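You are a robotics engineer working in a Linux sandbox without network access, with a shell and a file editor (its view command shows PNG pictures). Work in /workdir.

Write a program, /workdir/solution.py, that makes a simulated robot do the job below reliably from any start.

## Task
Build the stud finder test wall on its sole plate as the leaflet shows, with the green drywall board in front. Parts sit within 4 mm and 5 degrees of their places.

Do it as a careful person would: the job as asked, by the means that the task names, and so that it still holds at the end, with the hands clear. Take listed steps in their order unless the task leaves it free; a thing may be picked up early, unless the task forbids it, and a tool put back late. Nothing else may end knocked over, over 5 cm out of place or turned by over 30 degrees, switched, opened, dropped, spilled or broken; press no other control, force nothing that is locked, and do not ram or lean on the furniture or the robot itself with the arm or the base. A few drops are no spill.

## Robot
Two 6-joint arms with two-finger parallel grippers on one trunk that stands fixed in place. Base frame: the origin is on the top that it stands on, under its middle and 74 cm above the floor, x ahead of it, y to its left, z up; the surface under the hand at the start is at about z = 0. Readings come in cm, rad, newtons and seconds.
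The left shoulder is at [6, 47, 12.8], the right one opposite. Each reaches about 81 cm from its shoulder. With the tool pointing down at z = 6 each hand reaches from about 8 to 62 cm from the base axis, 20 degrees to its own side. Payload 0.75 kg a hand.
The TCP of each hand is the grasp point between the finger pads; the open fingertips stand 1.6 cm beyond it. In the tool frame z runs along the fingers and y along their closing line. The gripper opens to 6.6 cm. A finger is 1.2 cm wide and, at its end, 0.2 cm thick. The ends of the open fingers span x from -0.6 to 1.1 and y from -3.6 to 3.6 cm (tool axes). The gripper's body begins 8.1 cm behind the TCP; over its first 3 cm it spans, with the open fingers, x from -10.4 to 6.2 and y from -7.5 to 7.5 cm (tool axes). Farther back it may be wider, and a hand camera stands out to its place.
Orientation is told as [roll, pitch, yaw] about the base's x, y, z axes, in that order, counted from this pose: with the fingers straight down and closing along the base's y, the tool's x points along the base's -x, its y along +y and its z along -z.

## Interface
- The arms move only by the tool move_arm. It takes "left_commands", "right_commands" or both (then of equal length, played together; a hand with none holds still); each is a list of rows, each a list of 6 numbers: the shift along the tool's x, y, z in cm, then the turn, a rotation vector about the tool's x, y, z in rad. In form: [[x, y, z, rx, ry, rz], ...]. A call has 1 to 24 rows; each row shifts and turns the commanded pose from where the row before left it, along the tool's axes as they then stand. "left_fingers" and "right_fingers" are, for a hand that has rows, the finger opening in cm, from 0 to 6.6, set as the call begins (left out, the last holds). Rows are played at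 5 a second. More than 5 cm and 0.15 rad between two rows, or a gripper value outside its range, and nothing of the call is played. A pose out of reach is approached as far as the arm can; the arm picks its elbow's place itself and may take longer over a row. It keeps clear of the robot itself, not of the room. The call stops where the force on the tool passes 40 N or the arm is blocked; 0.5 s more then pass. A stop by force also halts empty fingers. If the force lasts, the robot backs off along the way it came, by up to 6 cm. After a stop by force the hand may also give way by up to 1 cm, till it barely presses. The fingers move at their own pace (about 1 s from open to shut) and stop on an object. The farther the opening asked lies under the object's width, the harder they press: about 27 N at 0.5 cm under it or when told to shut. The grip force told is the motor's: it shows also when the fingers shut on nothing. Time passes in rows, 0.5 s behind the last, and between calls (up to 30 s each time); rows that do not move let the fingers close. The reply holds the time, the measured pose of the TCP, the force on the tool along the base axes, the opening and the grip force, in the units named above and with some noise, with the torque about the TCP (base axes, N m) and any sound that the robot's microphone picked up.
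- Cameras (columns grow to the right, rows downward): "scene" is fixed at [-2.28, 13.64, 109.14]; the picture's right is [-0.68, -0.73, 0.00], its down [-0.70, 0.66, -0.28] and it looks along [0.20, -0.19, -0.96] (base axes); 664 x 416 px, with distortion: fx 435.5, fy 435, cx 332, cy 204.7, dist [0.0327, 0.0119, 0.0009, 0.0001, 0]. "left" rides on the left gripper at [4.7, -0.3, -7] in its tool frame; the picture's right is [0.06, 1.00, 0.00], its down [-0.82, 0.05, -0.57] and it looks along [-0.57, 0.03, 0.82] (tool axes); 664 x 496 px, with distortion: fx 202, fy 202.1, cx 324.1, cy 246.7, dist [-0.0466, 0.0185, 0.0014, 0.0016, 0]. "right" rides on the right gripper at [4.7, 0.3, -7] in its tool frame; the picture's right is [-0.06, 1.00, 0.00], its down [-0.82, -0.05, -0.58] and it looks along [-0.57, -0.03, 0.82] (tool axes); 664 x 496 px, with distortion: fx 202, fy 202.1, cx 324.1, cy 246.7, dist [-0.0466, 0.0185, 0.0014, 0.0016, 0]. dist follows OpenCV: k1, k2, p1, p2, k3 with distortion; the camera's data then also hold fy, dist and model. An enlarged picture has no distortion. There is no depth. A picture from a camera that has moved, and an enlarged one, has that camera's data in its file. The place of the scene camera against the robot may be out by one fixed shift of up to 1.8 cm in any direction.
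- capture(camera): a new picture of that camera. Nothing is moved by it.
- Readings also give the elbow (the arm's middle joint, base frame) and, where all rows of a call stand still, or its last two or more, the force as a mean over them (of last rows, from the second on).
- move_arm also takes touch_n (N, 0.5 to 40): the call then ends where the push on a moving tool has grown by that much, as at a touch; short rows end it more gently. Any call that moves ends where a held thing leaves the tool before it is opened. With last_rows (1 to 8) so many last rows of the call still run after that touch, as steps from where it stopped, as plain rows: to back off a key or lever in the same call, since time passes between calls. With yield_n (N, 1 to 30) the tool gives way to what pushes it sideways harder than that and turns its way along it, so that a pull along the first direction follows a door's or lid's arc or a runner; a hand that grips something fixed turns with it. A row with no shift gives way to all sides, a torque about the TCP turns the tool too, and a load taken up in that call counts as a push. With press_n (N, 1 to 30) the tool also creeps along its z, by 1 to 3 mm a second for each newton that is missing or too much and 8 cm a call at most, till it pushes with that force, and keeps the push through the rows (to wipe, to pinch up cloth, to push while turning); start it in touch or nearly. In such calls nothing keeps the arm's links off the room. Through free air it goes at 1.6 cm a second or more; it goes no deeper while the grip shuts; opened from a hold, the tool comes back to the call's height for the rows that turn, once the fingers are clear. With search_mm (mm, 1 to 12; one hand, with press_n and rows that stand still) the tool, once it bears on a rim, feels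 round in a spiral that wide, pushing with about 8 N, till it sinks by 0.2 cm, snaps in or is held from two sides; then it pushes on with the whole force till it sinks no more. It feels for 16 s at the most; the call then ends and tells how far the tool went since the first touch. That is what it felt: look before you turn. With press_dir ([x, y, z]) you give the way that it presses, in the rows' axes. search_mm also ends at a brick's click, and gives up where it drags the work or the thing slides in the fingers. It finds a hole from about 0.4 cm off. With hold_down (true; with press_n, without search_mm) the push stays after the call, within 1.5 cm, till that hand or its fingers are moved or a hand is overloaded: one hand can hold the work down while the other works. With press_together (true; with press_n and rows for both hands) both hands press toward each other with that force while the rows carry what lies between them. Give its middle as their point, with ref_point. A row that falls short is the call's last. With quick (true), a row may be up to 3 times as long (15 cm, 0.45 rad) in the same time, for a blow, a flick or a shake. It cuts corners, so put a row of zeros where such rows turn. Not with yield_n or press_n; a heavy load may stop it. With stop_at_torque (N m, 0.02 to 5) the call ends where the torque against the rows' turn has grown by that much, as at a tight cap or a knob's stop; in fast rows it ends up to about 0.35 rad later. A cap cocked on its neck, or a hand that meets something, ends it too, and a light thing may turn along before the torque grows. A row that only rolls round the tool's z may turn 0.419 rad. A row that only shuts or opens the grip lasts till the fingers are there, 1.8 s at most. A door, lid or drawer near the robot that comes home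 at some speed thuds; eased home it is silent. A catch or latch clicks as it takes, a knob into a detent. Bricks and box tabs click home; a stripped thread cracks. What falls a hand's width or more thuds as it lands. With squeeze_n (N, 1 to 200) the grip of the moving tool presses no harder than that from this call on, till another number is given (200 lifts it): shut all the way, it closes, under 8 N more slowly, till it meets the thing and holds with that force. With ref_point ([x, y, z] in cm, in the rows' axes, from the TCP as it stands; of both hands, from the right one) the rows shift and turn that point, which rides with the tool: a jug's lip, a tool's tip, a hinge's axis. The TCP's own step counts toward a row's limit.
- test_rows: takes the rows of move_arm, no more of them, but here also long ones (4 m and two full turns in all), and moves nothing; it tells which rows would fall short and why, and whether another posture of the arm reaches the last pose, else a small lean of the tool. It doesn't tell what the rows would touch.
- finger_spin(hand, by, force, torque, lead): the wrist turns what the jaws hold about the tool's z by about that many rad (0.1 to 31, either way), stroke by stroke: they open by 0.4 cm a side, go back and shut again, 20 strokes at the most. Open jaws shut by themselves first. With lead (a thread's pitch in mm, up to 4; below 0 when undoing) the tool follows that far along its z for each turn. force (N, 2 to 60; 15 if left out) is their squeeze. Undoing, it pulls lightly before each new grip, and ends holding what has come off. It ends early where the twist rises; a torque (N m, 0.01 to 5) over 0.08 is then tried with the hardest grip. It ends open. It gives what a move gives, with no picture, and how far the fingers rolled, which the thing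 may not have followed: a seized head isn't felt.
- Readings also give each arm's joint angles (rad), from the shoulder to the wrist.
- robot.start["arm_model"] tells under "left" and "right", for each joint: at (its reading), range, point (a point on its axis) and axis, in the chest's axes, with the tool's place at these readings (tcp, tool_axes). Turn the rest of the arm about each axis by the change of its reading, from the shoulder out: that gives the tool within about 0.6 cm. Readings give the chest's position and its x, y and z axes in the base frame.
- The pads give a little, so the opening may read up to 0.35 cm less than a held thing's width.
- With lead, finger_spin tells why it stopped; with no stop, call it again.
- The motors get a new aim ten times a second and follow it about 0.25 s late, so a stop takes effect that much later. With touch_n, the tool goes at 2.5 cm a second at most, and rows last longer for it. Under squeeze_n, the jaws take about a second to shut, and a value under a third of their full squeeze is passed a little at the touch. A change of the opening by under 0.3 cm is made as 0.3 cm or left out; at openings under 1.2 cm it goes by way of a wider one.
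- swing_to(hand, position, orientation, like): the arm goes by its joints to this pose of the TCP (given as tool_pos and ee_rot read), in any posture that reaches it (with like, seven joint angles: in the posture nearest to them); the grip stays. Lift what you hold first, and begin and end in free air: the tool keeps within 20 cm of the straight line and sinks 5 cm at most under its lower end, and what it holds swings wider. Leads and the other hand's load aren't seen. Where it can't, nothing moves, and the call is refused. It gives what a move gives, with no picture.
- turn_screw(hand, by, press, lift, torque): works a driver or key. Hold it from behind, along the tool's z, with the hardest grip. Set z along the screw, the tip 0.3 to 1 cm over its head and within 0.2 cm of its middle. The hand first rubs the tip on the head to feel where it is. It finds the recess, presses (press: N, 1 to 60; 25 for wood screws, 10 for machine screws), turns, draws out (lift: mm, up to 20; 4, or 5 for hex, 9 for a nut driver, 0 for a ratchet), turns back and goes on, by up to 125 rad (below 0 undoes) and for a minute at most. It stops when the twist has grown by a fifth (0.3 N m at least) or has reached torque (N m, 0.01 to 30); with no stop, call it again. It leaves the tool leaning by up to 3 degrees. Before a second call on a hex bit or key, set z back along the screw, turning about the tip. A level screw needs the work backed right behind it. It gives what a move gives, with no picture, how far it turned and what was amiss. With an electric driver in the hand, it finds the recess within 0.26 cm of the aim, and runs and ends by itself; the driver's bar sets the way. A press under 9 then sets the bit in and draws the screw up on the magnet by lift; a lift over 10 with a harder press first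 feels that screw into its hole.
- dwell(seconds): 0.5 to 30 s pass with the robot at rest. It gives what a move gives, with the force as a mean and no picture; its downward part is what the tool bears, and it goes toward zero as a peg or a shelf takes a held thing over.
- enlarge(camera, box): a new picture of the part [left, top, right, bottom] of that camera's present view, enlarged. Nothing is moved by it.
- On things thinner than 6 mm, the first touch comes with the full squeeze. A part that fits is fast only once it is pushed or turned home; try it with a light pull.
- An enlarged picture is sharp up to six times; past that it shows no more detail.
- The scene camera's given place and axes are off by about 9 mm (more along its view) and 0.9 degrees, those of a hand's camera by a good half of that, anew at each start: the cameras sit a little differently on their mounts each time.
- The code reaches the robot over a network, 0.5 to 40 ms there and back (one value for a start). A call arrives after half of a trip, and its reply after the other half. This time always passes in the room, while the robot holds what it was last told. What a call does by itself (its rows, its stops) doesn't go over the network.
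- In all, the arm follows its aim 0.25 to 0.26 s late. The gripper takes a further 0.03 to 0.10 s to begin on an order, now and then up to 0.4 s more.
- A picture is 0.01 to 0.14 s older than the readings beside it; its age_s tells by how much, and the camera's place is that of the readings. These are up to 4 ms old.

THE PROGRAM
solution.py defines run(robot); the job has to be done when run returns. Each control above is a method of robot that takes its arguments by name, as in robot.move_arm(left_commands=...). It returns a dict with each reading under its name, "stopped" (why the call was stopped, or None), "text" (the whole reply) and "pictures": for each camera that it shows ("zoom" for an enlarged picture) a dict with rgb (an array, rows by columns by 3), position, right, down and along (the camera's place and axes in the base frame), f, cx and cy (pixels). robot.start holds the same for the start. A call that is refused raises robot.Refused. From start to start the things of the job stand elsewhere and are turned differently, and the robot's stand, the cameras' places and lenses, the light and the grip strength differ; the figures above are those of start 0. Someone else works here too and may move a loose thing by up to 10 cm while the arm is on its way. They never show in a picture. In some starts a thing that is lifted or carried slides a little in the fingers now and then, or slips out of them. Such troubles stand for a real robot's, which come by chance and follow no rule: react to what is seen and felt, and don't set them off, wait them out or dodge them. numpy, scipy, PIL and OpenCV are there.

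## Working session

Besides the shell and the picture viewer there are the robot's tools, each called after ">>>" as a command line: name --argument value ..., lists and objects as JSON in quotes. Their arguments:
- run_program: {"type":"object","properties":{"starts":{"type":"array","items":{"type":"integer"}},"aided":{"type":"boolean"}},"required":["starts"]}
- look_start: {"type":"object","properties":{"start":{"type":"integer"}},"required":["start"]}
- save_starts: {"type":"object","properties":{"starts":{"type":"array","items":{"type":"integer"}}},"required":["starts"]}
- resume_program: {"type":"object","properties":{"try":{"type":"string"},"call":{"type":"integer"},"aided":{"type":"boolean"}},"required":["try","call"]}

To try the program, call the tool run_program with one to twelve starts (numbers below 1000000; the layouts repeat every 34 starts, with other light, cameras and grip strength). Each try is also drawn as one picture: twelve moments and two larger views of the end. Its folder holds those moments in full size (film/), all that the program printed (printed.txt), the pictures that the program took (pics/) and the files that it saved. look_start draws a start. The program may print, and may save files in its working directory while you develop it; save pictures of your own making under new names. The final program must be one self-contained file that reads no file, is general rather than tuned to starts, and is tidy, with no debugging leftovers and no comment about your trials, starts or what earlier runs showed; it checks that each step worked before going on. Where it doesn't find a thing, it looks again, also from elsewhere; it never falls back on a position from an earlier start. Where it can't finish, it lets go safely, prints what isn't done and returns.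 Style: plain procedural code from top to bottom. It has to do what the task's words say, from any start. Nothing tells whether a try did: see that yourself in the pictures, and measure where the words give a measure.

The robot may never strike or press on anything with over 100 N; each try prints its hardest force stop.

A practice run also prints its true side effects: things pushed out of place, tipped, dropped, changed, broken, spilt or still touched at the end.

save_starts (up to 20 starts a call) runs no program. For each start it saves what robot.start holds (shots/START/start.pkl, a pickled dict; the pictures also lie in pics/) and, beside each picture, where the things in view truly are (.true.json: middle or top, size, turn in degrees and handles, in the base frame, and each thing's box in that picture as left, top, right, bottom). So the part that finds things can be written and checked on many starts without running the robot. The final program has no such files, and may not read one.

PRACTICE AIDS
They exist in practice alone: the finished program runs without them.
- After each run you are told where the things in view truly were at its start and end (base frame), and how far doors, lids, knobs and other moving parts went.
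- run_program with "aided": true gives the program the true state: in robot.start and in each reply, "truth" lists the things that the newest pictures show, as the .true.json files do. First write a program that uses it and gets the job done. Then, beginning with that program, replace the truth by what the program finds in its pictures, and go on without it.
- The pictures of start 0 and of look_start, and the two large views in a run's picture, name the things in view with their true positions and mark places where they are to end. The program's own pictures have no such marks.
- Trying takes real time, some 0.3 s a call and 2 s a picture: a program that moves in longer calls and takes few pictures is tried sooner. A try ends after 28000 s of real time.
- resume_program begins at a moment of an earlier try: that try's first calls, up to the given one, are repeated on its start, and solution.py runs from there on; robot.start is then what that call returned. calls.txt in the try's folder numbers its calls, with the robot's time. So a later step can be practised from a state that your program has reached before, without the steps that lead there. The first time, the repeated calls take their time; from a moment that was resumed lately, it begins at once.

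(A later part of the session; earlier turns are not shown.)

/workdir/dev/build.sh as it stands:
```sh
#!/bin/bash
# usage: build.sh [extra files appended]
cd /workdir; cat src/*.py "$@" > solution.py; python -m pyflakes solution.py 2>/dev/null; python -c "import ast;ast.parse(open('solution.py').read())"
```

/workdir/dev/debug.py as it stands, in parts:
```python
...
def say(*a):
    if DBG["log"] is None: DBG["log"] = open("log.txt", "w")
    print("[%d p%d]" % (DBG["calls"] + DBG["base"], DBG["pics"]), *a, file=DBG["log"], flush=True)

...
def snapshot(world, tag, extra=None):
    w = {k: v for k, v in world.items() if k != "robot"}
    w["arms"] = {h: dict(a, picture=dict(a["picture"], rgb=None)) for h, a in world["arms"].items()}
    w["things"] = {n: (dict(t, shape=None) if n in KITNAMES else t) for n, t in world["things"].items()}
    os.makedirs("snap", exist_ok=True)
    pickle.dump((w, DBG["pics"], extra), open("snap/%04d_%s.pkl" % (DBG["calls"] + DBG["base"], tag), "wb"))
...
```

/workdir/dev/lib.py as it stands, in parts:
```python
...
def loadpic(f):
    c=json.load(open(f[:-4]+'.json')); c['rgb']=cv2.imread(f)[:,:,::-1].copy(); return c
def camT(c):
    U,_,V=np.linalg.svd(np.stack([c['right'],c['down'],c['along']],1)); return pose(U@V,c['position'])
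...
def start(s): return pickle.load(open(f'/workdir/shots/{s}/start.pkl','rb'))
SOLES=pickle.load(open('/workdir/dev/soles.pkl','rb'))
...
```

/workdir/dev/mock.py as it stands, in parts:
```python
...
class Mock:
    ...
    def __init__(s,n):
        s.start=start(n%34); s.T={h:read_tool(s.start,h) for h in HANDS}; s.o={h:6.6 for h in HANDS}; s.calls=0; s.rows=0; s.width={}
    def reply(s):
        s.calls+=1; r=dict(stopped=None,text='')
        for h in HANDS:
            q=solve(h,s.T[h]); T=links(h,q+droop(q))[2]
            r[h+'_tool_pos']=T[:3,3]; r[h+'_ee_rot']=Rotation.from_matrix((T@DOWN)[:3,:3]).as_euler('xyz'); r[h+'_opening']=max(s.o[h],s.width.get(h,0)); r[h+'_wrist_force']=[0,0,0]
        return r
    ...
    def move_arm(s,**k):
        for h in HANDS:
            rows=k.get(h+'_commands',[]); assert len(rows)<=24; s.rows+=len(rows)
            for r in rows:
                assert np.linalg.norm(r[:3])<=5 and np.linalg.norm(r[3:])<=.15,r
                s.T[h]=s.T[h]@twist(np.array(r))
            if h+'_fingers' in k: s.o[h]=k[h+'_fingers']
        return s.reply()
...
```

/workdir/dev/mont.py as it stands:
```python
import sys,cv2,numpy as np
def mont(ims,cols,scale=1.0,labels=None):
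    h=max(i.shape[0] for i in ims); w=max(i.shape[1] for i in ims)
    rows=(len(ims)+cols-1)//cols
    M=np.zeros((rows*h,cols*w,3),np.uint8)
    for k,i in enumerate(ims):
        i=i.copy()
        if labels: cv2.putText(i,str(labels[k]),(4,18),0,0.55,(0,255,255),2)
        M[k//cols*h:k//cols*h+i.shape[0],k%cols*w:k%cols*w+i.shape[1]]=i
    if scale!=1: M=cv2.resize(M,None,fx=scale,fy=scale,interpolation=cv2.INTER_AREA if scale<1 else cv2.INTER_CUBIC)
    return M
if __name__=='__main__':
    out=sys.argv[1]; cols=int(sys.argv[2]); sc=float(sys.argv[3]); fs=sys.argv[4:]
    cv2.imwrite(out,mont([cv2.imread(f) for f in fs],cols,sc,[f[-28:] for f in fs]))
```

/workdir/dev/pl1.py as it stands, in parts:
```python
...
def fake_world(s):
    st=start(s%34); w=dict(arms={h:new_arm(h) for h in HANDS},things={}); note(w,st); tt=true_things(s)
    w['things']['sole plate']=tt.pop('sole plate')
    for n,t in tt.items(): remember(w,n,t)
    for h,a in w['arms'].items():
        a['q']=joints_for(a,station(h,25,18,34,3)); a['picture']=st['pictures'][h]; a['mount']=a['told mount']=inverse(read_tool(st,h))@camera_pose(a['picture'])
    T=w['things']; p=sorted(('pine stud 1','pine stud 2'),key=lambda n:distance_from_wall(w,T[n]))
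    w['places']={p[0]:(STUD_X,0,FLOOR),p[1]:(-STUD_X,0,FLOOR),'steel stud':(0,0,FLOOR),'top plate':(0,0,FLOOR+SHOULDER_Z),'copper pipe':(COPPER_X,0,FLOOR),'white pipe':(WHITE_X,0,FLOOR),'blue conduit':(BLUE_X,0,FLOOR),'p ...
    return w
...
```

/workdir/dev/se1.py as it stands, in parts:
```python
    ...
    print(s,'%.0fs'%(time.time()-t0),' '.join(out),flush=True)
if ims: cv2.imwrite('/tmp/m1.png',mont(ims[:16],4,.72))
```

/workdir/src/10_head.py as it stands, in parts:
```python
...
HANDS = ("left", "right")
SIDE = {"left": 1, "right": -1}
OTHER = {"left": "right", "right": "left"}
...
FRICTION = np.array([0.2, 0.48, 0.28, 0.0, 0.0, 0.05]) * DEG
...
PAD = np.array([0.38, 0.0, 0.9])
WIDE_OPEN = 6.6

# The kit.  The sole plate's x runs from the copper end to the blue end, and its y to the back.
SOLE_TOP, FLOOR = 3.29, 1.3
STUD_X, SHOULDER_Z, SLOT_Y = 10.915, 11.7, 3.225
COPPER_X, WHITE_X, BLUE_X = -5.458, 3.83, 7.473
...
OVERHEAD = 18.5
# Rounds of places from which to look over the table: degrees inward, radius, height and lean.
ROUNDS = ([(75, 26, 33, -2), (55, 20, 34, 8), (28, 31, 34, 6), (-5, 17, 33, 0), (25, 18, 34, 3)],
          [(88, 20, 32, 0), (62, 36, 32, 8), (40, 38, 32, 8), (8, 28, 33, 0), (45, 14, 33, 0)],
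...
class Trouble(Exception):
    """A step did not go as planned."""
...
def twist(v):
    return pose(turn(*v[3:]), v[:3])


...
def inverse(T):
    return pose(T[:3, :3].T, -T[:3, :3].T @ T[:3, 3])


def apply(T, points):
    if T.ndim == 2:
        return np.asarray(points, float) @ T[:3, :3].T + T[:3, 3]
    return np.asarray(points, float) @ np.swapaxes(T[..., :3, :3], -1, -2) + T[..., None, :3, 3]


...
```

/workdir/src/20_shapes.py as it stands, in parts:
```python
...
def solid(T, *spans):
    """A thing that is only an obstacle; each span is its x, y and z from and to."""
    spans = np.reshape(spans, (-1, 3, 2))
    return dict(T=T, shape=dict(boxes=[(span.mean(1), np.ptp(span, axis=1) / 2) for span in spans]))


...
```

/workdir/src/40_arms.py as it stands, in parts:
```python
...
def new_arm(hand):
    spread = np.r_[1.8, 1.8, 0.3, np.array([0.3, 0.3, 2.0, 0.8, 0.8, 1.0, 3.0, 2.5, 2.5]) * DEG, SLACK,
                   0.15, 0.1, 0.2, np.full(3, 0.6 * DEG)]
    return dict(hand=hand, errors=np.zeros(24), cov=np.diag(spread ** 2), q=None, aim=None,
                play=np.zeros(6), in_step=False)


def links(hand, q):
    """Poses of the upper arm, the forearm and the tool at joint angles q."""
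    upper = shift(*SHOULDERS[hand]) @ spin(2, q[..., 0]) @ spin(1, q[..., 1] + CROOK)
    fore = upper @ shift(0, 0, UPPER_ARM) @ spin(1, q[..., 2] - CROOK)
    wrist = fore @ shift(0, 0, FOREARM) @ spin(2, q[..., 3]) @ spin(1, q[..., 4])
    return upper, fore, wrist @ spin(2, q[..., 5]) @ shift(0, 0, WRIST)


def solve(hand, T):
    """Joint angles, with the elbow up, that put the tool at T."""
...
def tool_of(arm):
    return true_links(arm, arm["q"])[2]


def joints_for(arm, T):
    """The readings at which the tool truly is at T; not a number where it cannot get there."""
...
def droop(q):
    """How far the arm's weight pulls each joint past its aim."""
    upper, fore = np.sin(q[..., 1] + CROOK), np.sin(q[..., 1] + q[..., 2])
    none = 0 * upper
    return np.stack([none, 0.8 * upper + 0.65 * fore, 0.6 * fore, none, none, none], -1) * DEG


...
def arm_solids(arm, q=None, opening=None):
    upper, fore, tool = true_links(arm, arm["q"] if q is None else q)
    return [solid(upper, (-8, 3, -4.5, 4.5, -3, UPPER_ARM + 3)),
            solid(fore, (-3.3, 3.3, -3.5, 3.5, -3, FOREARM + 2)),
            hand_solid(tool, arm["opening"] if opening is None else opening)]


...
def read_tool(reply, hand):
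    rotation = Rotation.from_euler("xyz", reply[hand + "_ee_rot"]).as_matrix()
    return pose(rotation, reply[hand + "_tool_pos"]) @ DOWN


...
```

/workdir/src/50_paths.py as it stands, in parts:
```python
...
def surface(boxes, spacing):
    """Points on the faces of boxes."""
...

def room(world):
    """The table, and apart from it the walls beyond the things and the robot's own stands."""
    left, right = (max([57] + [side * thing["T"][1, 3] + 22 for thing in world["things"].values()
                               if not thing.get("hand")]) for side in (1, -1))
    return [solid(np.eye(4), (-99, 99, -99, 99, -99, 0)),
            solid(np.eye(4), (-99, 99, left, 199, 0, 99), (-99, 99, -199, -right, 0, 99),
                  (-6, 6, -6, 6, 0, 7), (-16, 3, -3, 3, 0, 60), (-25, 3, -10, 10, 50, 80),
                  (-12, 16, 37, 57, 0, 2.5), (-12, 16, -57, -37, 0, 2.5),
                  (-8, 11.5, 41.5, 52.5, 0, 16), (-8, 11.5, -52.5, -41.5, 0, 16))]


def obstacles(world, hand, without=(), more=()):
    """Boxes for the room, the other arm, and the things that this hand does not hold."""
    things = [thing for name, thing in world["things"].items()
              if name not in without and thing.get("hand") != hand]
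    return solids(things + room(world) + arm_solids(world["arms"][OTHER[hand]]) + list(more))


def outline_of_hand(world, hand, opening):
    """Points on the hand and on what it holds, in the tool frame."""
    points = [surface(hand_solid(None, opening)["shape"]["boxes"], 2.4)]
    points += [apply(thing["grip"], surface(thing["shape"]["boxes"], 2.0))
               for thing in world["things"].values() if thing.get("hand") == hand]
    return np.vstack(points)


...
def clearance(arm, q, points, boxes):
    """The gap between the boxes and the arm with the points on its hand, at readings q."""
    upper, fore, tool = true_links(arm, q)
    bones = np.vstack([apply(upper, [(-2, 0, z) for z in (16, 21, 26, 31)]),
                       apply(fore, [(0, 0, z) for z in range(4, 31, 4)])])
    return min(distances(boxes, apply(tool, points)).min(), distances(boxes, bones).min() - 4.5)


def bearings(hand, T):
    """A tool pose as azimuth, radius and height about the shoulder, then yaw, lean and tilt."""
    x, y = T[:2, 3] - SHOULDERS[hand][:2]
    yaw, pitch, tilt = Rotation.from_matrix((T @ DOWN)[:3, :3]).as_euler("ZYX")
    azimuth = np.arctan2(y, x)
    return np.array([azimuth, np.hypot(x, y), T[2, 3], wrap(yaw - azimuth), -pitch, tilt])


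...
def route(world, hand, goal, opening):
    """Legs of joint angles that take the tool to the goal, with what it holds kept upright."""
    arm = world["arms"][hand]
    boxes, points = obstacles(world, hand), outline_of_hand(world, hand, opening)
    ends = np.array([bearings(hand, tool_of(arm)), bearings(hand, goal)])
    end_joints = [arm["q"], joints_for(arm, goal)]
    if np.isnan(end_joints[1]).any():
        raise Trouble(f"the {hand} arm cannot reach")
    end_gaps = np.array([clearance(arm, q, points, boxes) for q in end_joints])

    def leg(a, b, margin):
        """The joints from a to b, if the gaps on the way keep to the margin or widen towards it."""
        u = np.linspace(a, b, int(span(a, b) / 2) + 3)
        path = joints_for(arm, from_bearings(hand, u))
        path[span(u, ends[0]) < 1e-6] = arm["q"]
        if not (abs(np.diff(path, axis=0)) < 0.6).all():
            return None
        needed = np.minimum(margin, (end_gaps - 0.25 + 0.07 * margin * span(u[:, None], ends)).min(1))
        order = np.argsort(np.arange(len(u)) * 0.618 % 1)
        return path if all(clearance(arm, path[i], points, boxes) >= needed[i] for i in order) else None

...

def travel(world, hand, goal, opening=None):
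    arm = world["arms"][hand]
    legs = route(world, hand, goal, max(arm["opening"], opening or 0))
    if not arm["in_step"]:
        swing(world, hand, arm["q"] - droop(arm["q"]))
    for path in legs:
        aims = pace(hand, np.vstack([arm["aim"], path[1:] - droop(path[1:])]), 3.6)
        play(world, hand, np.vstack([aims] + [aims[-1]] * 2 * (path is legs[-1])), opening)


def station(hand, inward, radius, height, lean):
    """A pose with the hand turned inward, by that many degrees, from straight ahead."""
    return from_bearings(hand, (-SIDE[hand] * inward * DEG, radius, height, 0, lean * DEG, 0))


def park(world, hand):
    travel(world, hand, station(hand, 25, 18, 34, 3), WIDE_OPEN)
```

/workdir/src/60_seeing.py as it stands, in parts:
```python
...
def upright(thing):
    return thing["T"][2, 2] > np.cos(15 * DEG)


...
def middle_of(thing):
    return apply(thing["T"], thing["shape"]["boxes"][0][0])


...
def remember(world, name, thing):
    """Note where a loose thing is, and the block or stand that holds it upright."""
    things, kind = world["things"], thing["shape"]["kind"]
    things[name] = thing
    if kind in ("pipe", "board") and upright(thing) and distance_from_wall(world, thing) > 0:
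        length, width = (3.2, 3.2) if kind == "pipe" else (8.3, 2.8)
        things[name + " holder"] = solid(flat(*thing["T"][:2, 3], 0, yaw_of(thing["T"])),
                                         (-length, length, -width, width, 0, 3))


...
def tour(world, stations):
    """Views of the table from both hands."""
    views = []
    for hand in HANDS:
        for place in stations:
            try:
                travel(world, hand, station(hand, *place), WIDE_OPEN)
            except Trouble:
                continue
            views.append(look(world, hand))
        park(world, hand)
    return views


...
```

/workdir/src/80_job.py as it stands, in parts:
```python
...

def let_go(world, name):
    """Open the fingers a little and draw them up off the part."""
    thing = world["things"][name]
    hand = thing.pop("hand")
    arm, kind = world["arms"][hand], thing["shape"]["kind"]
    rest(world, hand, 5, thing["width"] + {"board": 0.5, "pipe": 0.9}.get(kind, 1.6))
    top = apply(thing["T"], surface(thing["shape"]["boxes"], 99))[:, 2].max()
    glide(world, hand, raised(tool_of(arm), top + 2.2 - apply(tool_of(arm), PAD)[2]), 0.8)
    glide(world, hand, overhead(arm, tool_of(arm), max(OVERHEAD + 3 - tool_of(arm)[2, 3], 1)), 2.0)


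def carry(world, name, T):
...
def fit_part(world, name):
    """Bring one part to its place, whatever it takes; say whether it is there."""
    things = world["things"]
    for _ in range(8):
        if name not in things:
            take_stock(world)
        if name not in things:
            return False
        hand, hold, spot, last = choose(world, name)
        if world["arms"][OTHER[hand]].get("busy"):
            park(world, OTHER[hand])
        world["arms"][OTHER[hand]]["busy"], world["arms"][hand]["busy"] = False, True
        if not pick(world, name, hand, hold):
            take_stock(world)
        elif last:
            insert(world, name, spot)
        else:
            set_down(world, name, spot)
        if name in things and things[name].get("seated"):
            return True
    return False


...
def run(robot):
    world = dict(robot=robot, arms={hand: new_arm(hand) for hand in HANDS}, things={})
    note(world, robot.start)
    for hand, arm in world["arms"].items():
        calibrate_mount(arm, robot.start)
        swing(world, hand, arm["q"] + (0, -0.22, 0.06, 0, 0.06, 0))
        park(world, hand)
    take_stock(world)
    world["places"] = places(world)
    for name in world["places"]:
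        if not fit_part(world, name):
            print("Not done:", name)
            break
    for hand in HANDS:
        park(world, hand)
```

```bash
cd /workdir/dev; python - <<'E'
s=open('mock.py').read()
s=s.replace("s.calls=0; s.rows=0;","s.q={h:solve(h,s.T[h]) for h in HANDS}; s.calls=0; s.rows=0;")
s=s.replace("q=solve(h,s.T[h]); T=links(h,q+droop(q))[2]","s.follow(h); T=links(h,s.q[h])[2]")
s=s.replace("    def reply(s):","    def follow(s,h):\n        q=solve(h,s.T[h]); q=q+droop(q); s.q[h]=np.clip(s.q[h],q-FRICTION*1.15,q+FRICTION*1.15)\n    def reply(s):")
s=s.replace("s.T[h]=s.T[h]@twist(np.array(r))","s.T[h]=s.T[h]@twist(np.array(r)); s.follow(h)")
open('mock.py','w').write(s)
E
rm -f /tmp/mk/log*; python mk1.py 0 && grep -v -e steer -e watch -e sight /tmp/mk/log*.txt | cut -c1-150 | tail -50; grep steer /tmp/mk/log*.txt | head -8
```

```text
0 calls 269 rows 2707 35s
[6 p0] STOCK {'pine stud 1': (20.7, 16.9, 5.8), 'steel stud': (37.3, 32.7, 5.8), 'pine stud 2': (42.8, 10.5, 5.8), 'top plate': (11.1, 22.5, 0.9), 'co
[6 p0] CHOOSE pine stud 2 right lean 44 pad [0.  0.  9.8] to [ 33.36 -15.05   1.3 ] True t=1
[18 p0] PICK True opening 3.72
[25 p0]  post left eye-work [-17.77 -14.63  14.47]
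[35 p0] INSERTED pine stud 2 True
[35 p0] CHOOSE pine stud 1 left lean 0 pad [0.  0.  9.8] to [33.36  6.78  1.3 ] True t=5
[48 p0] PICK True opening 2.52
[52 p0]  post right eye-work [33.41 -6.35 27.61]
[61 p0] INSERTED pine stud 1 True
[61 p0] CHOOSE steel stud left lean 20 pad [0.  0.  9.8] to [33.36 -4.13  1.3 ] True t=6
[70 p0] PICK True opening 3.72
[76 p0]  post right eye-work [21.57 -0.2  28.79]
[86 p0] INSERTED steel stud True
[86 p0] CHOOSE top plate left lean 12 pad [-3.    0.    1.15] to [33.36 -4.13 13.  ] True t=11
[95 p0] PICK True opening 4.52
[101 p0]  post right eye-work [19.78 -5.64 17.95]
[112 p0] INSERTED top plate True
[112 p0] CHOOSE copper pipe left lean 52 pad [ 0.   0.  13.8] to [33.36  1.33  1.3 ] True t=14
[123 p0] PICK True opening 1.52
[128 p0]  post right eye-work [22.48 -5.18 25.29]
[135 p0]  post right eye-work [ 19.51 -19.54  35.12]
[145 p0] INSERTED copper pipe True
[145 p0] CHOOSE white pipe right lean 12 pad [ 0.   0.  13.8] to [33.36 -7.96  1.3 ] True t=19
[158 p0] PICK True opening 2.37
[165 p0]  post left eye-work [-20.29  -3.48  29.78]
[174 p0]  post left eye-work [-11.46 -18.11  28.54]
[183 p0] INSERTED white pipe True
[183 p0] CHOOSE blue conduit right lean 12 pad [ 0.   0.  13.8] to [ 33.36 -11.6    1.3 ] True t=25
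[193 p0] PICK True opening 1.52
[200 p0]  post left eye-work [-17.59 -15.06  25.97]
[206 p0]  post left eye-work [-16.32 -14.29  28.54]
[217 p0] INSERTED blue conduit True
[217 p0] CHOOSE plywood board right lean 10 pad [ 0.   0.  12.2] to [36.59 -4.13  1.3 ] True t=29
[226 p0] PICK True opening 0.82
[233 p0]  post left eye-work [-25.6    7.74  22.67]
[243 p0] INSERTED plywood board True
[243 p0] CHOOSE drywall board right lean 10 pad [ 0.   0.  12.2] to [30.14 -4.13  1.3 ] True t=32
[251 p0] PICK True opening 0.82
[257 p0]  post left eye-work [-20.39 -17.91  34.83]
[265 p0] INSERTED drywall board True
[269 p0] END t=35
[26 p0]  steer 3.30 (1) foot [ 0.  -0.   3.3] lean [-0.  0.] yaw 0.0 F [0 0 0]
[27 p0]  steer 2.45 (1) foot [ 0.   -0.    2.44] lean [-0.    0.01] yaw 0.0 F [0 0 0]
[28 p0]  steer 1.30 (1) foot [ 0.   -0.    1.29] lean [-0.01  0.01] yaw 0.0 F [0 0 0]
[29 p0]  steer -0.20 (1) foot [ 0.   -0.   -0.21] lean [-0.01  0.01] yaw 0.0 F [0 0 0]
[53 p0]  steer 3.30 (1) foot [-0.01 -0.01  3.24] lean [0.06 0.04] yaw 0.0 F [0 0 0]
[54 p0]  steer 2.45 (1) foot [0.01 0.   2.5 ] lean [-0.05 -0.03] yaw 0.0 F [0 0 0]
[55 p0]  steer 1.30 (1) foot [0.02 0.01 1.41] lean [-0.11 -0.08] yaw 0.0 F [0 0 0]
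[56 p0]  steer -0.20 (1) foot [-0.  -0.  -0.2] lean [0. 0.] yaw 0.0 F [0 0 0]
```

```bash
cd /workdir; python - <<'E'
p='src/80_job.py'; s=open(p).read()
s=s.replace('''        if world["arms"][OTHER[hand]].get("busy"):
            park(world, OTHER[hand])
        world["arms"][OTHER[hand]]["busy"], world["arms"][hand]["busy"] = False, True
''','')
s=s.replace('''    let_go(world, name)
    thing["T"] = spot
''','''    let_go(world, name)
    thing["T"] = spot
''')
s=s.replace('''max(OVERHEAD + 3 - tool_of(arm)[2, 3], 1)), 2.0)
''','''max(OVERHEAD + 3 - tool_of(arm)[2, 3], 1)), 2.0)
    park(world, hand)
''')
s=s.replace('''    for hand in HANDS:
        park(world, hand)
''','') if s.endswith('''    for hand in HANDS:
        park(world, hand)
''') else s
open(p,'w').write(s)
E
cd dev; rm -f /tmp/mk/log*; (python mk1.py 0 4 7 >/tmp/o1 & python mk1.py 12 18 25 > /tmp/o2; wait); cat /tmp/o1 /tmp/o2; grep -h -e TROUBLE /tmp/mk/log* | head; ./build.sh dev/debug.py
```

```text
orkdir/src/80_job.py", line 34, in pick
    travel(world, hand, above, WIDE_OPEN)
    ~~~~~~^^^^^^^^^^^^^^^^^^^^^^^^^^^^^^^
  File "/workdir/src/50_paths.py", line 119, in travel
    legs = route(world, hand, goal, max(arm["opening"], opening or 0))
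  File "/workdir/src/50_paths.py", line 114, in route
    raise Trouble(f"no free way for the {hand} arm")
lib.Trouble: no free way for the right arm

0 calls 122 rows 1238 14s
ravel(world, hand, station(hand, 25, 18, 34, 3), WIDE_OPEN)
    ~~~~~~^^^^^^^^^^^^^^^^^^^^^^^^^^^^^^^^^^^^^^^^^^^^^^^^^^^^^^
  File "/workdir/src/50_paths.py", line 119, in travel
    legs = route(world, hand, goal, max(arm["opening"], opening or 0))
  File "/workdir/src/50_paths.py", line 114, in route
    raise Trouble(f"no free way for the {hand} arm")
lib.Trouble: no free way for the left arm

4 calls 151 rows 1569 19s
7 calls 272 rows 2681 33s
12 calls 273 rows 2691 33s
workdir/src/80_job.py", line 34, in pick
    travel(world, hand, above, WIDE_OPEN)
    ~~~~~~^^^^^^^^^^^^^^^^^^^^^^^^^^^^^^^
  File "/workdir/src/50_paths.py", line 119, in travel
    legs = route(world, hand, goal, max(arm["opening"], opening or 0))
  File "/workdir/src/50_paths.py", line 114, in route
    raise Trouble(f"no free way for the {hand} arm")
lib.Trouble: no free way for the left arm

18 calls 104 rows 1072 9s
ravel(world, hand, station(hand, 25, 18, 34, 3), WIDE_OPEN)
    ~~~~~~^^^^^^^^^^^^^^^^^^^^^^^^^^^^^^^^^^^^^^^^^^^^^^^^^^^^^^
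  File "/workdir/src/50_paths.py", line 119, in travel
    legs = route(world, hand, goal, max(arm["opening"], opening or 0))
  File "/workdir/src/50_paths.py", line 114, in route
    raise Trouble(f"no free way for the {hand} arm")
lib.Trouble: no free way for the left arm

25 calls 146 rows 1463 22s
[122 p0] TROUBLE in pick no free way for the right arm
[122 p0] TROUBLE in fit_part no free way for the right arm
[273 p0] TROUBLE in insert no free way for the left arm
[273 p0] TROUBLE in fit_part no free way for the left arm
[377 p0] TROUBLE in pick no free way for the left arm
[377 p0] TROUBLE in fit_part no free way for the left arm
[523 p0] TROUBLE in insert no free way for the left arm
[523 p0] TROUBLE in fit_part no free way for the left arm
```

```bash
cd /workdir; grep -h CHOOSE /tmp/mk/log* | awk '{print}' | grep -B0 -E "^\[(122|273|377|523|1[0-2].|26.|51.) " | cut -c1-110; python - <<'E'
p='src/50_paths.py'; s=open(p).read()
s=s.replace('''        if not (abs(np.diff(path, axis=0)) < 0.6).all():
            return None
''','''        if np.isnan(path[[0, -1]]).any():
            return None
        if not (abs(np.diff(path, axis=0)) < 0.3).all():
            path = np.linspace(path[0], path[-1], len(u))
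''')
open(p,'w').write(s)
E
cd dev; rm -f /tmp/mk/log*; (python mk1.py 0 4 >/tmp/o1 & python mk1.py 18 25 > /tmp/o2; wait); grep -h -e calls -e Trouble: /tmp/o1 /tmp/o2; grep -h CHOOSE /tmp/mk/log* | cut -c1-60 | awk '{printf "%s %s%s | ",$3,$5,$(NF>7?7:7)} /drywall/{print ""}'
```

```text
[122 p0] CHOOSE copper pipe right lean 28 pad [ 0.   0.  13.8] to [33.36  1.33  1.3 ] True t=14
[126 p0] CHOOSE pine stud 2 left lean 0 pad [0.  0.  9.8] to [15.  0.  0.] False t=15
--
[514 p0] CHOOSE drywall board left lean 44 pad [-3.   0.  12.2] to [28.02 17.89  1.3 ] True t=63
--
[377 p0] CHOOSE top plate left lean 44 pad [0.   0.   1.15] to [ 30.   -14.19  13.  ] True t=41
lib.Trouble: no free way for the right arm
0 calls 122 rows 1238 15s
lib.Trouble: no free way for the left arm
4 calls 151 rows 1569 20s
lib.Trouble: no free way for the left arm
18 calls 104 rows 1072 12s
lib.Trouble: no free way for the left arm
25 calls 146 rows 1463 21s
CHOOSE studright | CHOOSE studleft | CHOOSE studlean | CHOOSE platelean | CHOOSE pipelean | CHOOSE studleft | CHOOSE studright | CHOOSE studleft | CHOOSE studlean | CHOOSE platelean | CHOOSE pipelean | CHOOSE studright | CHOOSE studleft | CHOOSE studlean | CHOOSE studlean | CHOOSE platelean | CHOOSE studleft | CHOOSE studleft | CHOOSE studlean | CHOOSE platelean | CHOOSE pipelean | 
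```

```bash
cd /workdir; cat >> dev/debug.py <<'E'
_route = route
def route(world, hand, goal, opening):
    try: return _route(world, hand, goal, opening)
    except Trouble:
        a = world["arms"][hand]; b, p = obstacles(world, hand), outline_of_hand(world, hand, opening); q = joints_for(a, goal)
        say("ROUTE", hand, bearings(hand, tool_of(a)), bearings(hand, goal), a["q"], q, "gaps", clearance(a, a["q"], p, b), None if np.isnan(q).any() else clearance(a, q, p, b)); snapshot(world, "route", (hand, goal, opening)); raise
E
cd dev; rm -f /tmp/mk/log*; (python mk1.py 0 4 >/tmp/o1 & python mk1.py 18 25 > /tmp/o2; wait); grep -h ROUTE /tmp/mk/log*
```

```text
[122 p0] ROUTE right [ 0.43 18.19 33.81 -0.    0.04  0.  ] [ 1.33 24.77 22.37 -1.69  0.49  0.  ] [ 0.43 -0.53  1.69  0.    1.94  0.  ] [ 1.67 -0.27  1.95 -0.44  1.68  2.04] gaps 0.8191042022934454 1.6043043744981844
[273 p0] ROUTE left [-1.18 41.18 12.46  0.38  0.59 -0.01] [-0.44 18.   34.    0.    0.05  0.  ] [-1.31 -0.05  2.1   0.48  0.61 -0.83] [-0.44 -0.54  1.69 -0.    1.94  0.  ] gaps 5.8785540634276146 0.260487990387702
[104 p0] ROUTE left [-0.43 18.24 33.99 -0.    0.05  0.  ] [-1.13 28.95 20.91  2.16  0.77  0.  ] [-0.43 -0.53  1.68 -0.    1.94  0.  ] [-1.44  0.11  1.69  0.49  1.95 -2.43] gaps 0.4191042022934539 4.840754004602199
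[250 p0] ROUTE left [-0.95 42.26 21.67  0.43  0.9   0.  ] [-0.44 18.   34.    0.    0.05  0.  ] [-1.18 -0.19  2.08  0.89  0.67 -1.21] [-0.44 -0.54  1.69 -0.    1.94  0.  ] gaps 2.9742133983540087 0.260487990387702
```

```bash
cd /workdir/dev; cat > w1.py <<'E'
from lib import *
ims=[]
for s in (18,11,33,4,15,24,7,0,26):
    p=loadpic(f'/workdir/shots/{s}/pics/000_scene.png'); im=p['rgb'][:,:,::-1].copy(); T=inverse(camT(p))
    for y in (57,65,73,-65):
        X=apply(T,[(x,y,0) for x in range(-10,75,3)]); u=X[:,:2]/X[:,2:]*p['f']+(p['cx'],p['cy'])
        for a in u: cv2.circle(im,(int(a[0]),int(a[1])),2,{57:(0,0,255),65:(0,255,0),73:(255,0,0),-65:(0,255,255)}[y],-1)
    cv2.putText(im,str(s),(5,25),0,.9,(255,0,255),2); ims.append(im)
cv2.imwrite('/tmp/m1.png',mont(ims,3,.7))
E
python w1.py
```

```text
(no output)
```

View /tmp/m1.png

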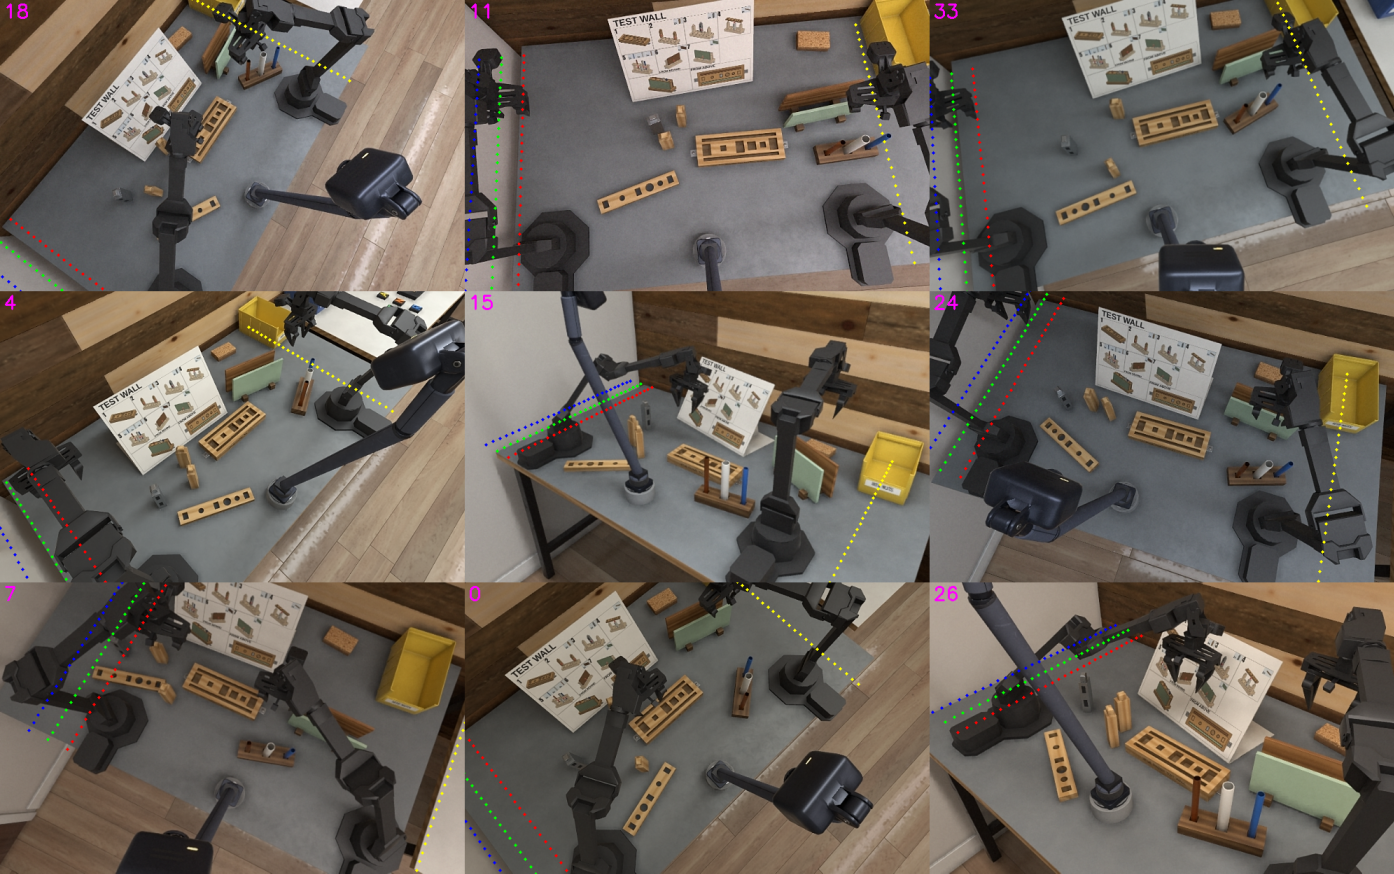

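```bash
cd /workdir/dev; cat > w2.py <<'E'
from lib import *
for s in (11,18,33,4,15,24,27):
    st=start(s); o=[]
    for h in HANDS:
        a=new_arm(h); a['q']=solve(h,read_tool(st,h)); a['opening']=6.6
        P=np.vstack([apply(t['T'],surface(t['shape']['boxes'],99)) for t in arm_solids(a)]); o+=[st[h+'_elbow'],st[h+'_tool_pos'],'%.0f'%(SIDE[h]*P[:,1]).max()]
    print(s,SOLES[s],*o)
E
python w2.py; python - <<'E'
import cv2
a=cv2.imread('/workdir/runs/011_start11/pics/000_left.png'); b=cv2.imread('/workdir/shots/11/pics/000_scene.png'); b=cv2.resize(b[:, :300],None,fx=496/416,fy=496/416)
import numpy as np
cv2.imwrite('/tmp/m1.png',np.hstack([a,b[:496]]))
E
```

```text
11 [ 30.85 -14.03] [10.51, 47.0, 43.09] [39.61, 47.15, 28.37] 55 [3.69, -47.4, 43.3] [32.36, -42.31, 29.08] 53
18 [ 30.   -14.19] [17.3, 23.21, 28.39] [28.72, -0.68, 21.63] 55 [3.39, -48.78, 43.19] [25.67, -33.04, 34.93] 57
33 [ 31.57 -12.15] [9.88, 47.01, 43.11] [39.52, 47.13, 23.9] 55 [1.19, -47.81, 43.0] [30.53, -43.19, 24.69] 53
4 [31.9  -7.72] [10.01, 47.0, 43.1] [39.55, 46.89, 24.57] 54 [2.11, -47.49, 43.09] [31.39, -43.53, 25.28] 53
15 [25.59 -9.12] [15.9, 27.21, 33.9] [28.69, 1.75, 21.67] 56 [10.31, -46.61, 43.1] [39.04, -44.12, 29.65] 52
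24 [27.17 -6.9 ] [10.59, 47.0, 43.0] [39.64, 46.91, 28.82] 54 [2.53, -48.7, 43.1] [28.4, -35.68, 29.58] 57
27 [31.06 -6.88] [10.51, 47.01, 43.1] [39.63, 47.05, 28.57] 55 [7.38, -45.9, 43.31] [30.72, -28.49, 29.03] 56
```

View /tmp/m1.png

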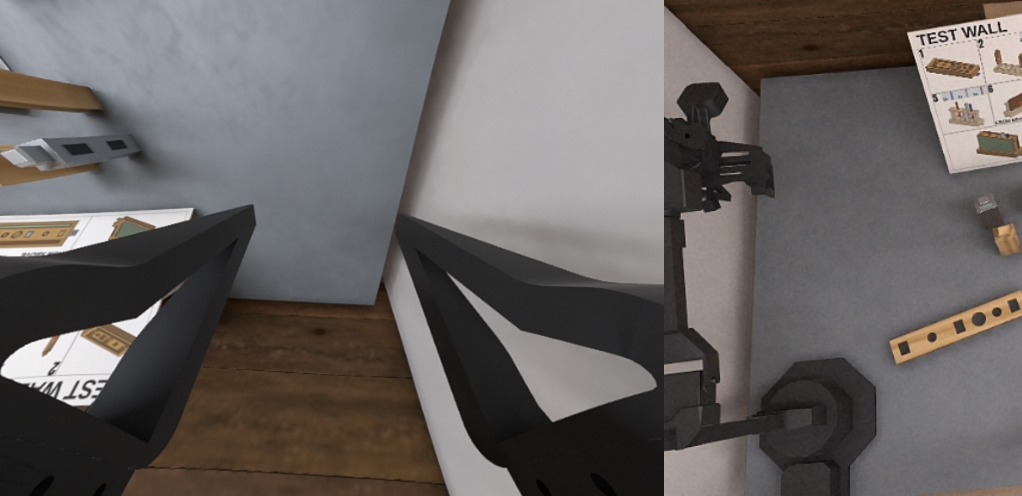

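```bash
cd /workdir; python - <<'E'
p='src/50_paths.py'; s=open(p).read()
a=s.index('def room('); b=s.index('def obstacles(')
s=s[:a]+'''def room(world):
    """The table, and apart from it the robot's stands and a wall at either side of the bench."""
    left, right = world["sides"]
    return [solid(np.eye(4), (-99, 99, -99, 99, -99, 0)),
            solid(np.eye(4), (-99, 99, left, 199, 0, 99), (-99, 99, -199, right, 0, 99),
                  (-6, 6, -6, 6, 0, 7), (-16, 3, -3, 3, 0, 60), (-25, 3, -10, 10, 50, 80),
                  (-12, 16, 37, 57, 0, 2.5), (-12, 16, -57, -37, 0, 2.5),
                  (-8, 11.5, 41.5, 52.5, 0, 16), (-8, 11.5, -52.5, -41.5, 0, 16))]


'''+s[b:]
s=s.replace(".min() - 4.5)",".min() - 4)").replace("station(hand, 25, 18, 34, 3)","station(hand, 22, 20, 34, 3)")
s=s.replace('''def route(world, hand, goal, opening):
    """Legs of joint angles that take the tool to the goal, with what it holds kept upright."""''','''def route(world, hand, goal, opening, gap):
    """Legs of joint angles that take the tool to a goal which has at least that gap around it."""''')
s=s.replace('''for q in end_joints])
''','''for q in end_joints])
    if end_gaps[1] < gap:
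        raise Trouble(f"no room for the {hand} arm")
''')
s=s.replace('''def travel(world, hand, goal, opening=None):''','''def travel(world, hand, goal, opening=None, gap=-0.5):''').replace('''opening or 0))''','''opening or 0), gap)''')
open(p,'w').write(s)
p='src/60_seeing.py'; s=open(p).read()
s=s.replace("station(hand, *place), WIDE_OPEN)","station(hand, *place), WIDE_OPEN, gap=1.3)")
s=s.replace('''    things[name] = thing
''','''    things[name] = thing
    y = middle_of(thing)[1]
    world["sides"] = max(world["sides"][0], y + 24), min(world["sides"][1], y - 24)
''')
open(p,'w').write(s)
p='src/80_job.py'; s=open(p).read()
s=s.replace("things={})","things={}, sides=SIDES)")
open(p,'w').write(s)
p='src/10_head.py'; s=open(p).read()
s=s.replace("WIDE_OPEN = 6.6\n","WIDE_OPEN = 6.6\n\n# How far to the left and right the arms may go, unless things stand further out.\nSIDES = (60.5, -68)\n").replace("(25, 18, 34, 3)]","(22, 20, 34, 3)]")
open(p,'w').write(s)
for p in ('dev/pl1.py','dev/sv.py'):
    s=open(p).read(); s=s.replace("things={})","things={},sides=SIDES)").replace('25,18,34,3','22,20,34,3'); open(p,'w').write(s)
p='dev/debug.py'; s=open(p).read(); s=s.replace("def route(world, hand, goal, opening):","def route(world, hand, goal, opening, gap):").replace("_route(world, hand, goal, opening)","_route(world, hand, goal, opening, gap)"); open(p,'w').write(s)
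E
cd dev; rm -f /tmp/mk/log*; (python mk1.py $(seq 0 2 33) >/tmp/o1 & python mk1.py $(seq 1 2 33) > /tmp/o2; wait); grep -h -e calls -e Trouble: /tmp/o1 /tmp/o2 | awk '{printf "%s; ",$0}'; grep -h ROUTE /tmp/mk/log*
```

```text
0 calls 228 rows 2421 28s; 2 calls 227 rows 2364 31s; 4 calls 241 rows 2490 30s; 6 calls 229 rows 2408 31s; lib.Trouble: no room for the left arm; 8 calls 71 rows 810 7s; lib.Trouble: no room for the left arm; 10 calls 69 rows 755 9s; 12 calls 226 rows 2314 27s; 14 calls 238 rows 2442 25s; 16 calls 225 rows 2377 30s; 18 calls 243 rows 2515 26s; 20 calls 230 rows 2389 26s; lib.Trouble: no room for the left arm; 22 calls 69 rows 743 7s; 24 calls 231 rows 2339 31s; lib.Trouble: no free way for the left arm; 26 calls 83 rows 867 13s; 28 calls 225 rows 2353 23s; lib.Trouble: no room for the left arm; 30 calls 81 rows 892 7s; 32 calls 233 rows 2416 27s; 1 calls 233 rows 2477 28s; lib.Trouble: no room for the left arm; 3 calls 72 rows 784 6s; 5 calls 229 rows 2391 30s; 7 calls 228 rows 2316 25s; 9 calls 230 rows 2444 29s; 11 calls 241 rows 2465 31s; lib.Trouble: no room for the left arm; 13 calls 70 rows 763 7s; 15 calls 231 rows 2345 32s; 17 calls 229 rows 2412 30s; 19 calls 240 rows 2479 26s; 21 calls 244 rows 2573 25s; 23 calls 234 rows 2446 31s; lib.Trouble: no room for the left arm; 25 calls 65 rows 724 5s; 27 calls 231 rows 2392 26s; 29 calls 232 rows 2426 26s; lib.Trouble: no room for the left arm; 31 calls 66 rows 764 7s; 33 calls 231 rows 2337 27s; [996 p0] ROUTE left [-0.39 20.25 33.97 -0.    0.05  0.  ] [-1.38 27.47 20.98 -0.05  0.35  0.  ] [-0.39 -0.47  1.64 -0.    1.92  0.  ] [-1.36 -0.5   2.15 -0.03  1.15  0.08] gaps 5.770655871106413 -1.3463786898736458
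[1065 p0] ROUTE left [-0.39 20.25 33.97 -0.    0.05  0.  ] [-1.38 25.19 20.98  0.    0.35  0.  ] [-0.39 -0.47  1.64  0.    1.92  0.  ] [-1.38 -0.59  2.2   0.    1.18 -0.01] gaps 6.270655871106328 -3.17856054944491
[2296 p0] ROUTE left [-0.39 20.25 33.97 -0.    0.05  0.  ] [-1.21 22.15 20.98 -0.9   0.35  0.  ] [-0.39 -0.47  1.64  0.    1.92  0.  ] [-0.92 -0.57  2.19 -0.33  1.4   1.23] gaps 5.570655871106396 -1.0880404812822206
[2610 p0] ROUTE left [-1.76 26.49 20.5  -0.32  0.17 -0.  ] [-1.3  53.22 20.6  -0.27  0.17  0.  ] [-1.71 -0.41  2.07 -0.06  1.33  0.37] [-1.28  0.53  0.89 -0.05  1.55  0.28] gaps 0.9446591511416216 4.30000000000002
[2916 p0] ROUTE left [-0.39 20.25 33.97 -0.    0.05  0.  ] [-1.3  26.18 20.98  0.24  0.35  0.  ] [-0.39 -0.47  1.64 -0.    1.92  0.  ] [-1.39 -0.54  2.17  0.12  1.18 -0.35] gaps 5.570655871106425 -2.6491781799441014
[305 p0] ROUTE left [-0.39 20.25 33.97 -0.    0.05  0.  ] [-1.07 25.38 20.98 -0.01  0.35  0.  ] [-0.39 -0.47  1.64 -0.    1.92  0.  ] [-1.06 -0.58  2.2  -0.01  1.17  0.02] gaps 5.570655871106439 -2.2323842385559516
[1303 p0] ROUTE left [-0.39 20.25 33.97 -0.    0.05  0.  ] [-1.34 24.52 20.98  0.24  0.35  0.  ] [-0.39 -0.47  1.64 -0.    1.92  0.  ] [-1.42 -0.6   2.21  0.12  1.2  -0.35] gaps 5.570655871106268 -4.377805734361942
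[2546 p0] ROUTE left [-0.39 20.25 33.97  0.    0.05 -0.  ] [-1.37 21.59 20.9  -0.64 -0.    0.  ] [-0.39 -0.47  1.64 -0.    1.92 -0.  ] [-1.37 -0.47  2.09  0.    1.53  0.64] gaps 5.670655871106376 -0.609195525499203
[3075 p0] ROUTE left [-0.39 20.25 33.97 -0.    0.05  0.  ] [-1.32 21.92 20.98 -0.67  0.35  0.  ] [-0.39 -0.47  1.64 -0.    1.92  0.  ] [-1.07 -0.63  2.23 -0.28  1.34  0.95] gaps 5.570655871106453 -3.5889682232999434
```

```bash
cd /workdir; python - <<'E'
p='src/50_paths.py'; s=open(p).read()
s=s.replace('''    left, right = world["sides"]
''','''    sole = world["things"].get("sole plate")
    left, right = (sole["T"][1, 3] if sole else 0) + np.array([1, -1]) * (BENCH if sole else 0)
    left, right = max(left, ELBOW_ROOM), min(right, -ELBOW_ROOM)
''')
open(p,'w').write(s)
p='src/60_seeing.py'; s=open(p).read()
s=s.replace('''    y = middle_of(thing)[1]
    world["sides"] = max(world["sides"][0], y + 24), min(world["sides"][1], y - 24)
''','')
open(p,'w').write(s)
p='src/10_head.py'; s=open(p).read()
s=s.replace("# How far to the left and right the arms may go, unless things stand further out.\nSIDES = (60.5, -68)\n","# The room at either side of the robot's middle, and of the sole plate in the middle of its bench.\nELBOW_ROOM, BENCH = 60.5, 73\n")
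open(p,'w').write(s)
p='src/50_paths.py'; s=open(p).read()
s=s.replace('''    left, right = (sole["T"][1, 3] if sole else 0) + np.array([1, -1]) * (BENCH if sole else 0)
    left, right = max(left, ELBOW_ROOM), min(right, -ELBOW_ROOM)
''','''    left, right = (side * max(ELBOW_ROOM, BENCH + side * sole["T"][1, 3] if sole else 0)
                   for side in (1, -1))
''')
open(p,'w').write(s)
E
sed -i 's/, *sides=SIDES//' src/80_job.py dev/pl1.py dev/sv.py
cd dev; rm -f /tmp/mk/log*; (python mk1.py 8 10 22 26 30 >/tmp/o1 & python mk1.py 3 13 25 31 > /tmp/o2; wait); grep -h -e calls -e Trouble: /tmp/o1 /tmp/o2 | awk '{printf "%s; ",$0}'; grep -h ROUTE /tmp/mk/log*; ./build.sh dev/debug.py
```

```text
8 calls 220 rows 2379 27s; 10 calls 221 rows 2354 24s; 22 calls 224 rows 2354 25s; 26 calls 223 rows 2331 31s; 30 calls 234 rows 2477 28s; 3 calls 226 rows 2385 28s; 13 calls 223 rows 2369 25s; 25 calls 224 rows 2386 31s; 31 calls 222 rows 2389 31s; 
```

>>> run_program --starts '[2,16]' --aided true

```text
start 2: the program ran to its end; ended at 767 s after 505 calls; force stops 0; side effects: tw conduit is still touched; picture: runs/012_start2/film.png
truly, at the start (base frame, cm): pine stud middle [43.2, 14.1, 6.7], turned -80.0 degrees; steel stud middle [40.2, 22.0, 6.7], turned -76.0 degrees; pine stud middle [19.6, 11.7, 6.7], turned -98.0 degrees; top plate middle [28.0, 34.0, 0.9], turned -178.0 degrees; copper pipe middle [19.4, -13.4, 8.5], turned -102.0 degrees; white pipe middle [18.1, -19.8, 8.5], turned -102.0 degrees; blue conduit middle [16.8, -26.2, 8.5], turned -102.0 degrees; drywall board middle [41.4, -36.3, 7.3], turned -68.0 degrees; plywood board middle [47.0, -34.0, 7.3], turned -68.0 degrees; board stand middle [44.2, -35.1,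 1.3], turned -68.0 degrees; pipe block middle [18.1, -19.8, 1.5], turned -102.0 degrees; test wall leaflet middle [61.3, 1.6, 13.3], turned -93.0 degrees; sanding block middle [67.0, -33.0, 1.5], turned -98.0 degrees
truly, at the end (base frame, cm): pine stud middle [31.0, 7.9, 7.9], turned -90.0 degrees; steel stud middle [31.0, -2.9, 7.9], turned -90.0 degrees; pine stud middle [31.0, -13.7, 7.9], turned -90.0 degrees; top plate middle [31.0, -2.8, 13.4], turned -90.0 degrees; copper pipe middle [31.1, 2.5, 9.1], turned -86.0 degrees; white pipe middle [31.1, -6.7, 9.1], turned -101.0 degrees; blue conduit middle [31.1, -10.1, 11.8], turned -95.0 degrees; drywall board middle [41.4, -36.3, 7.3], turned -68.0 degrees; plywood board middle [47.0, -34.0, 7.3], turned -68.0 degrees; pipe block middle [18.0, -20.0, 1.5], turned -102.0 degrees; board stand middle [44.2, -35.1, 1.3], turned -68.0 degrees; test wall leaflet middle [61.3, 1.6, 13.3], turned -93.0 degrees
 gate)
    ~~~~~^^^^^^^^^^^^^^^^^^^^^^^^^
  File "solution.py", line 1455, in enter
    watch(world, name, HANDS)
    ~~~~~^^^^^^^^^^^^^^^^^^^^
  File "solution.py", line 1611, in new
    try: r = old(*a, **k)
             ~~~^^^^^^^^^
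  File "solution.py", line 1423, in watch
    raise Trouble(f"the {name} is not where it should be")
<run_path>.Trouble: the blue conduit is not where it should be

start 16: the program ran to its end; ended at 483 s after 298 calls; force stops 0; side effects: tw copper is still touched; picture: runs/012_start16/film.png
truly, at the start (base frame, cm): pine stud middle [28.5, 34.5, 6.7], turned -58.0 degrees; steel stud middle [33.8, 27.4, 6.7], turned -115.0 degrees; pine stud middle [35.6, 13.0, 6.7], turned -129.0 degrees; top plate middle [5.5, 22.4, 0.9], turned -55.0 degrees; copper pipe middle [7.2, -11.2, 8.5], turned -77.0 degrees; white pipe middle [8.7, -17.5, 8.5], turned -77.0 degrees; blue conduit middle [10.2, -23.8, 8.5], turned -77.0 degrees; drywall board middle [37.2, -32.4, 7.3], turned -88.0 degrees; plywood board middle [43.2, -32.2, 7.3], turned -88.0 degrees; test wall leaflet middle [56.3, 18.9, 13.3], turned -88.0 degrees; board stand middle [40.2, -32.3, 1.3], turned -88.0 degrees; pipe block middle [8.7, -17.5, 1.5], turned -77.0 degrees; sanding block middle [62.0, -28.0, 1.5], turned -98.0 degrees
truly, at the end (base frame, cm): pine stud middle [26.0, 12.8, 7.9], turned -90.0 degrees; steel stud middle [26.0, 2.0, 7.9], turned -90.0 degrees; pine stud middle [26.0, -8.8, 7.9], turned -90.0 degrees; top plate middle [26.1, 1.9, 13.4], turned -90.0 degrees; copper pipe middle [26.2, 7.2, 11.4], turned -9.0 degrees; white pipe middle [8.7, -17.5, 8.5], turned -77.0 degrees; blue conduit middle [10.2, -23.8, 8.5], turned -77.0 degrees; drywall board middle [37.2, -32.4, 7.3], turned -88.0 degrees; plywood board middle [43.2, -32.2, 7.3], turned -88.0 degrees; pipe block middle [8.7, -17.5, 1.5], turned -77.0 degrees; test wall leaflet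 middle [56.3, 18.9, 13.3], turned -88.0 degrees; board stand middle [40.2, -32.3, 1.3], turned -88.0 degrees
, gate)
    ~~~~~^^^^^^^^^^^^^^^^^^^^^^^^^
  File "solution.py", line 1455, in enter
    watch(world, name, HANDS)
    ~~~~~^^^^^^^^^^^^^^^^^^^^
  File "solution.py", line 1611, in new
    try: r = old(*a, **k)
             ~~~^^^^^^^^^
  File "solution.py", line 1423, in watch
    raise Trouble(f"the {name} is not where it should be")
<run_path>.Trouble: the copper pipe is not where it should be
```

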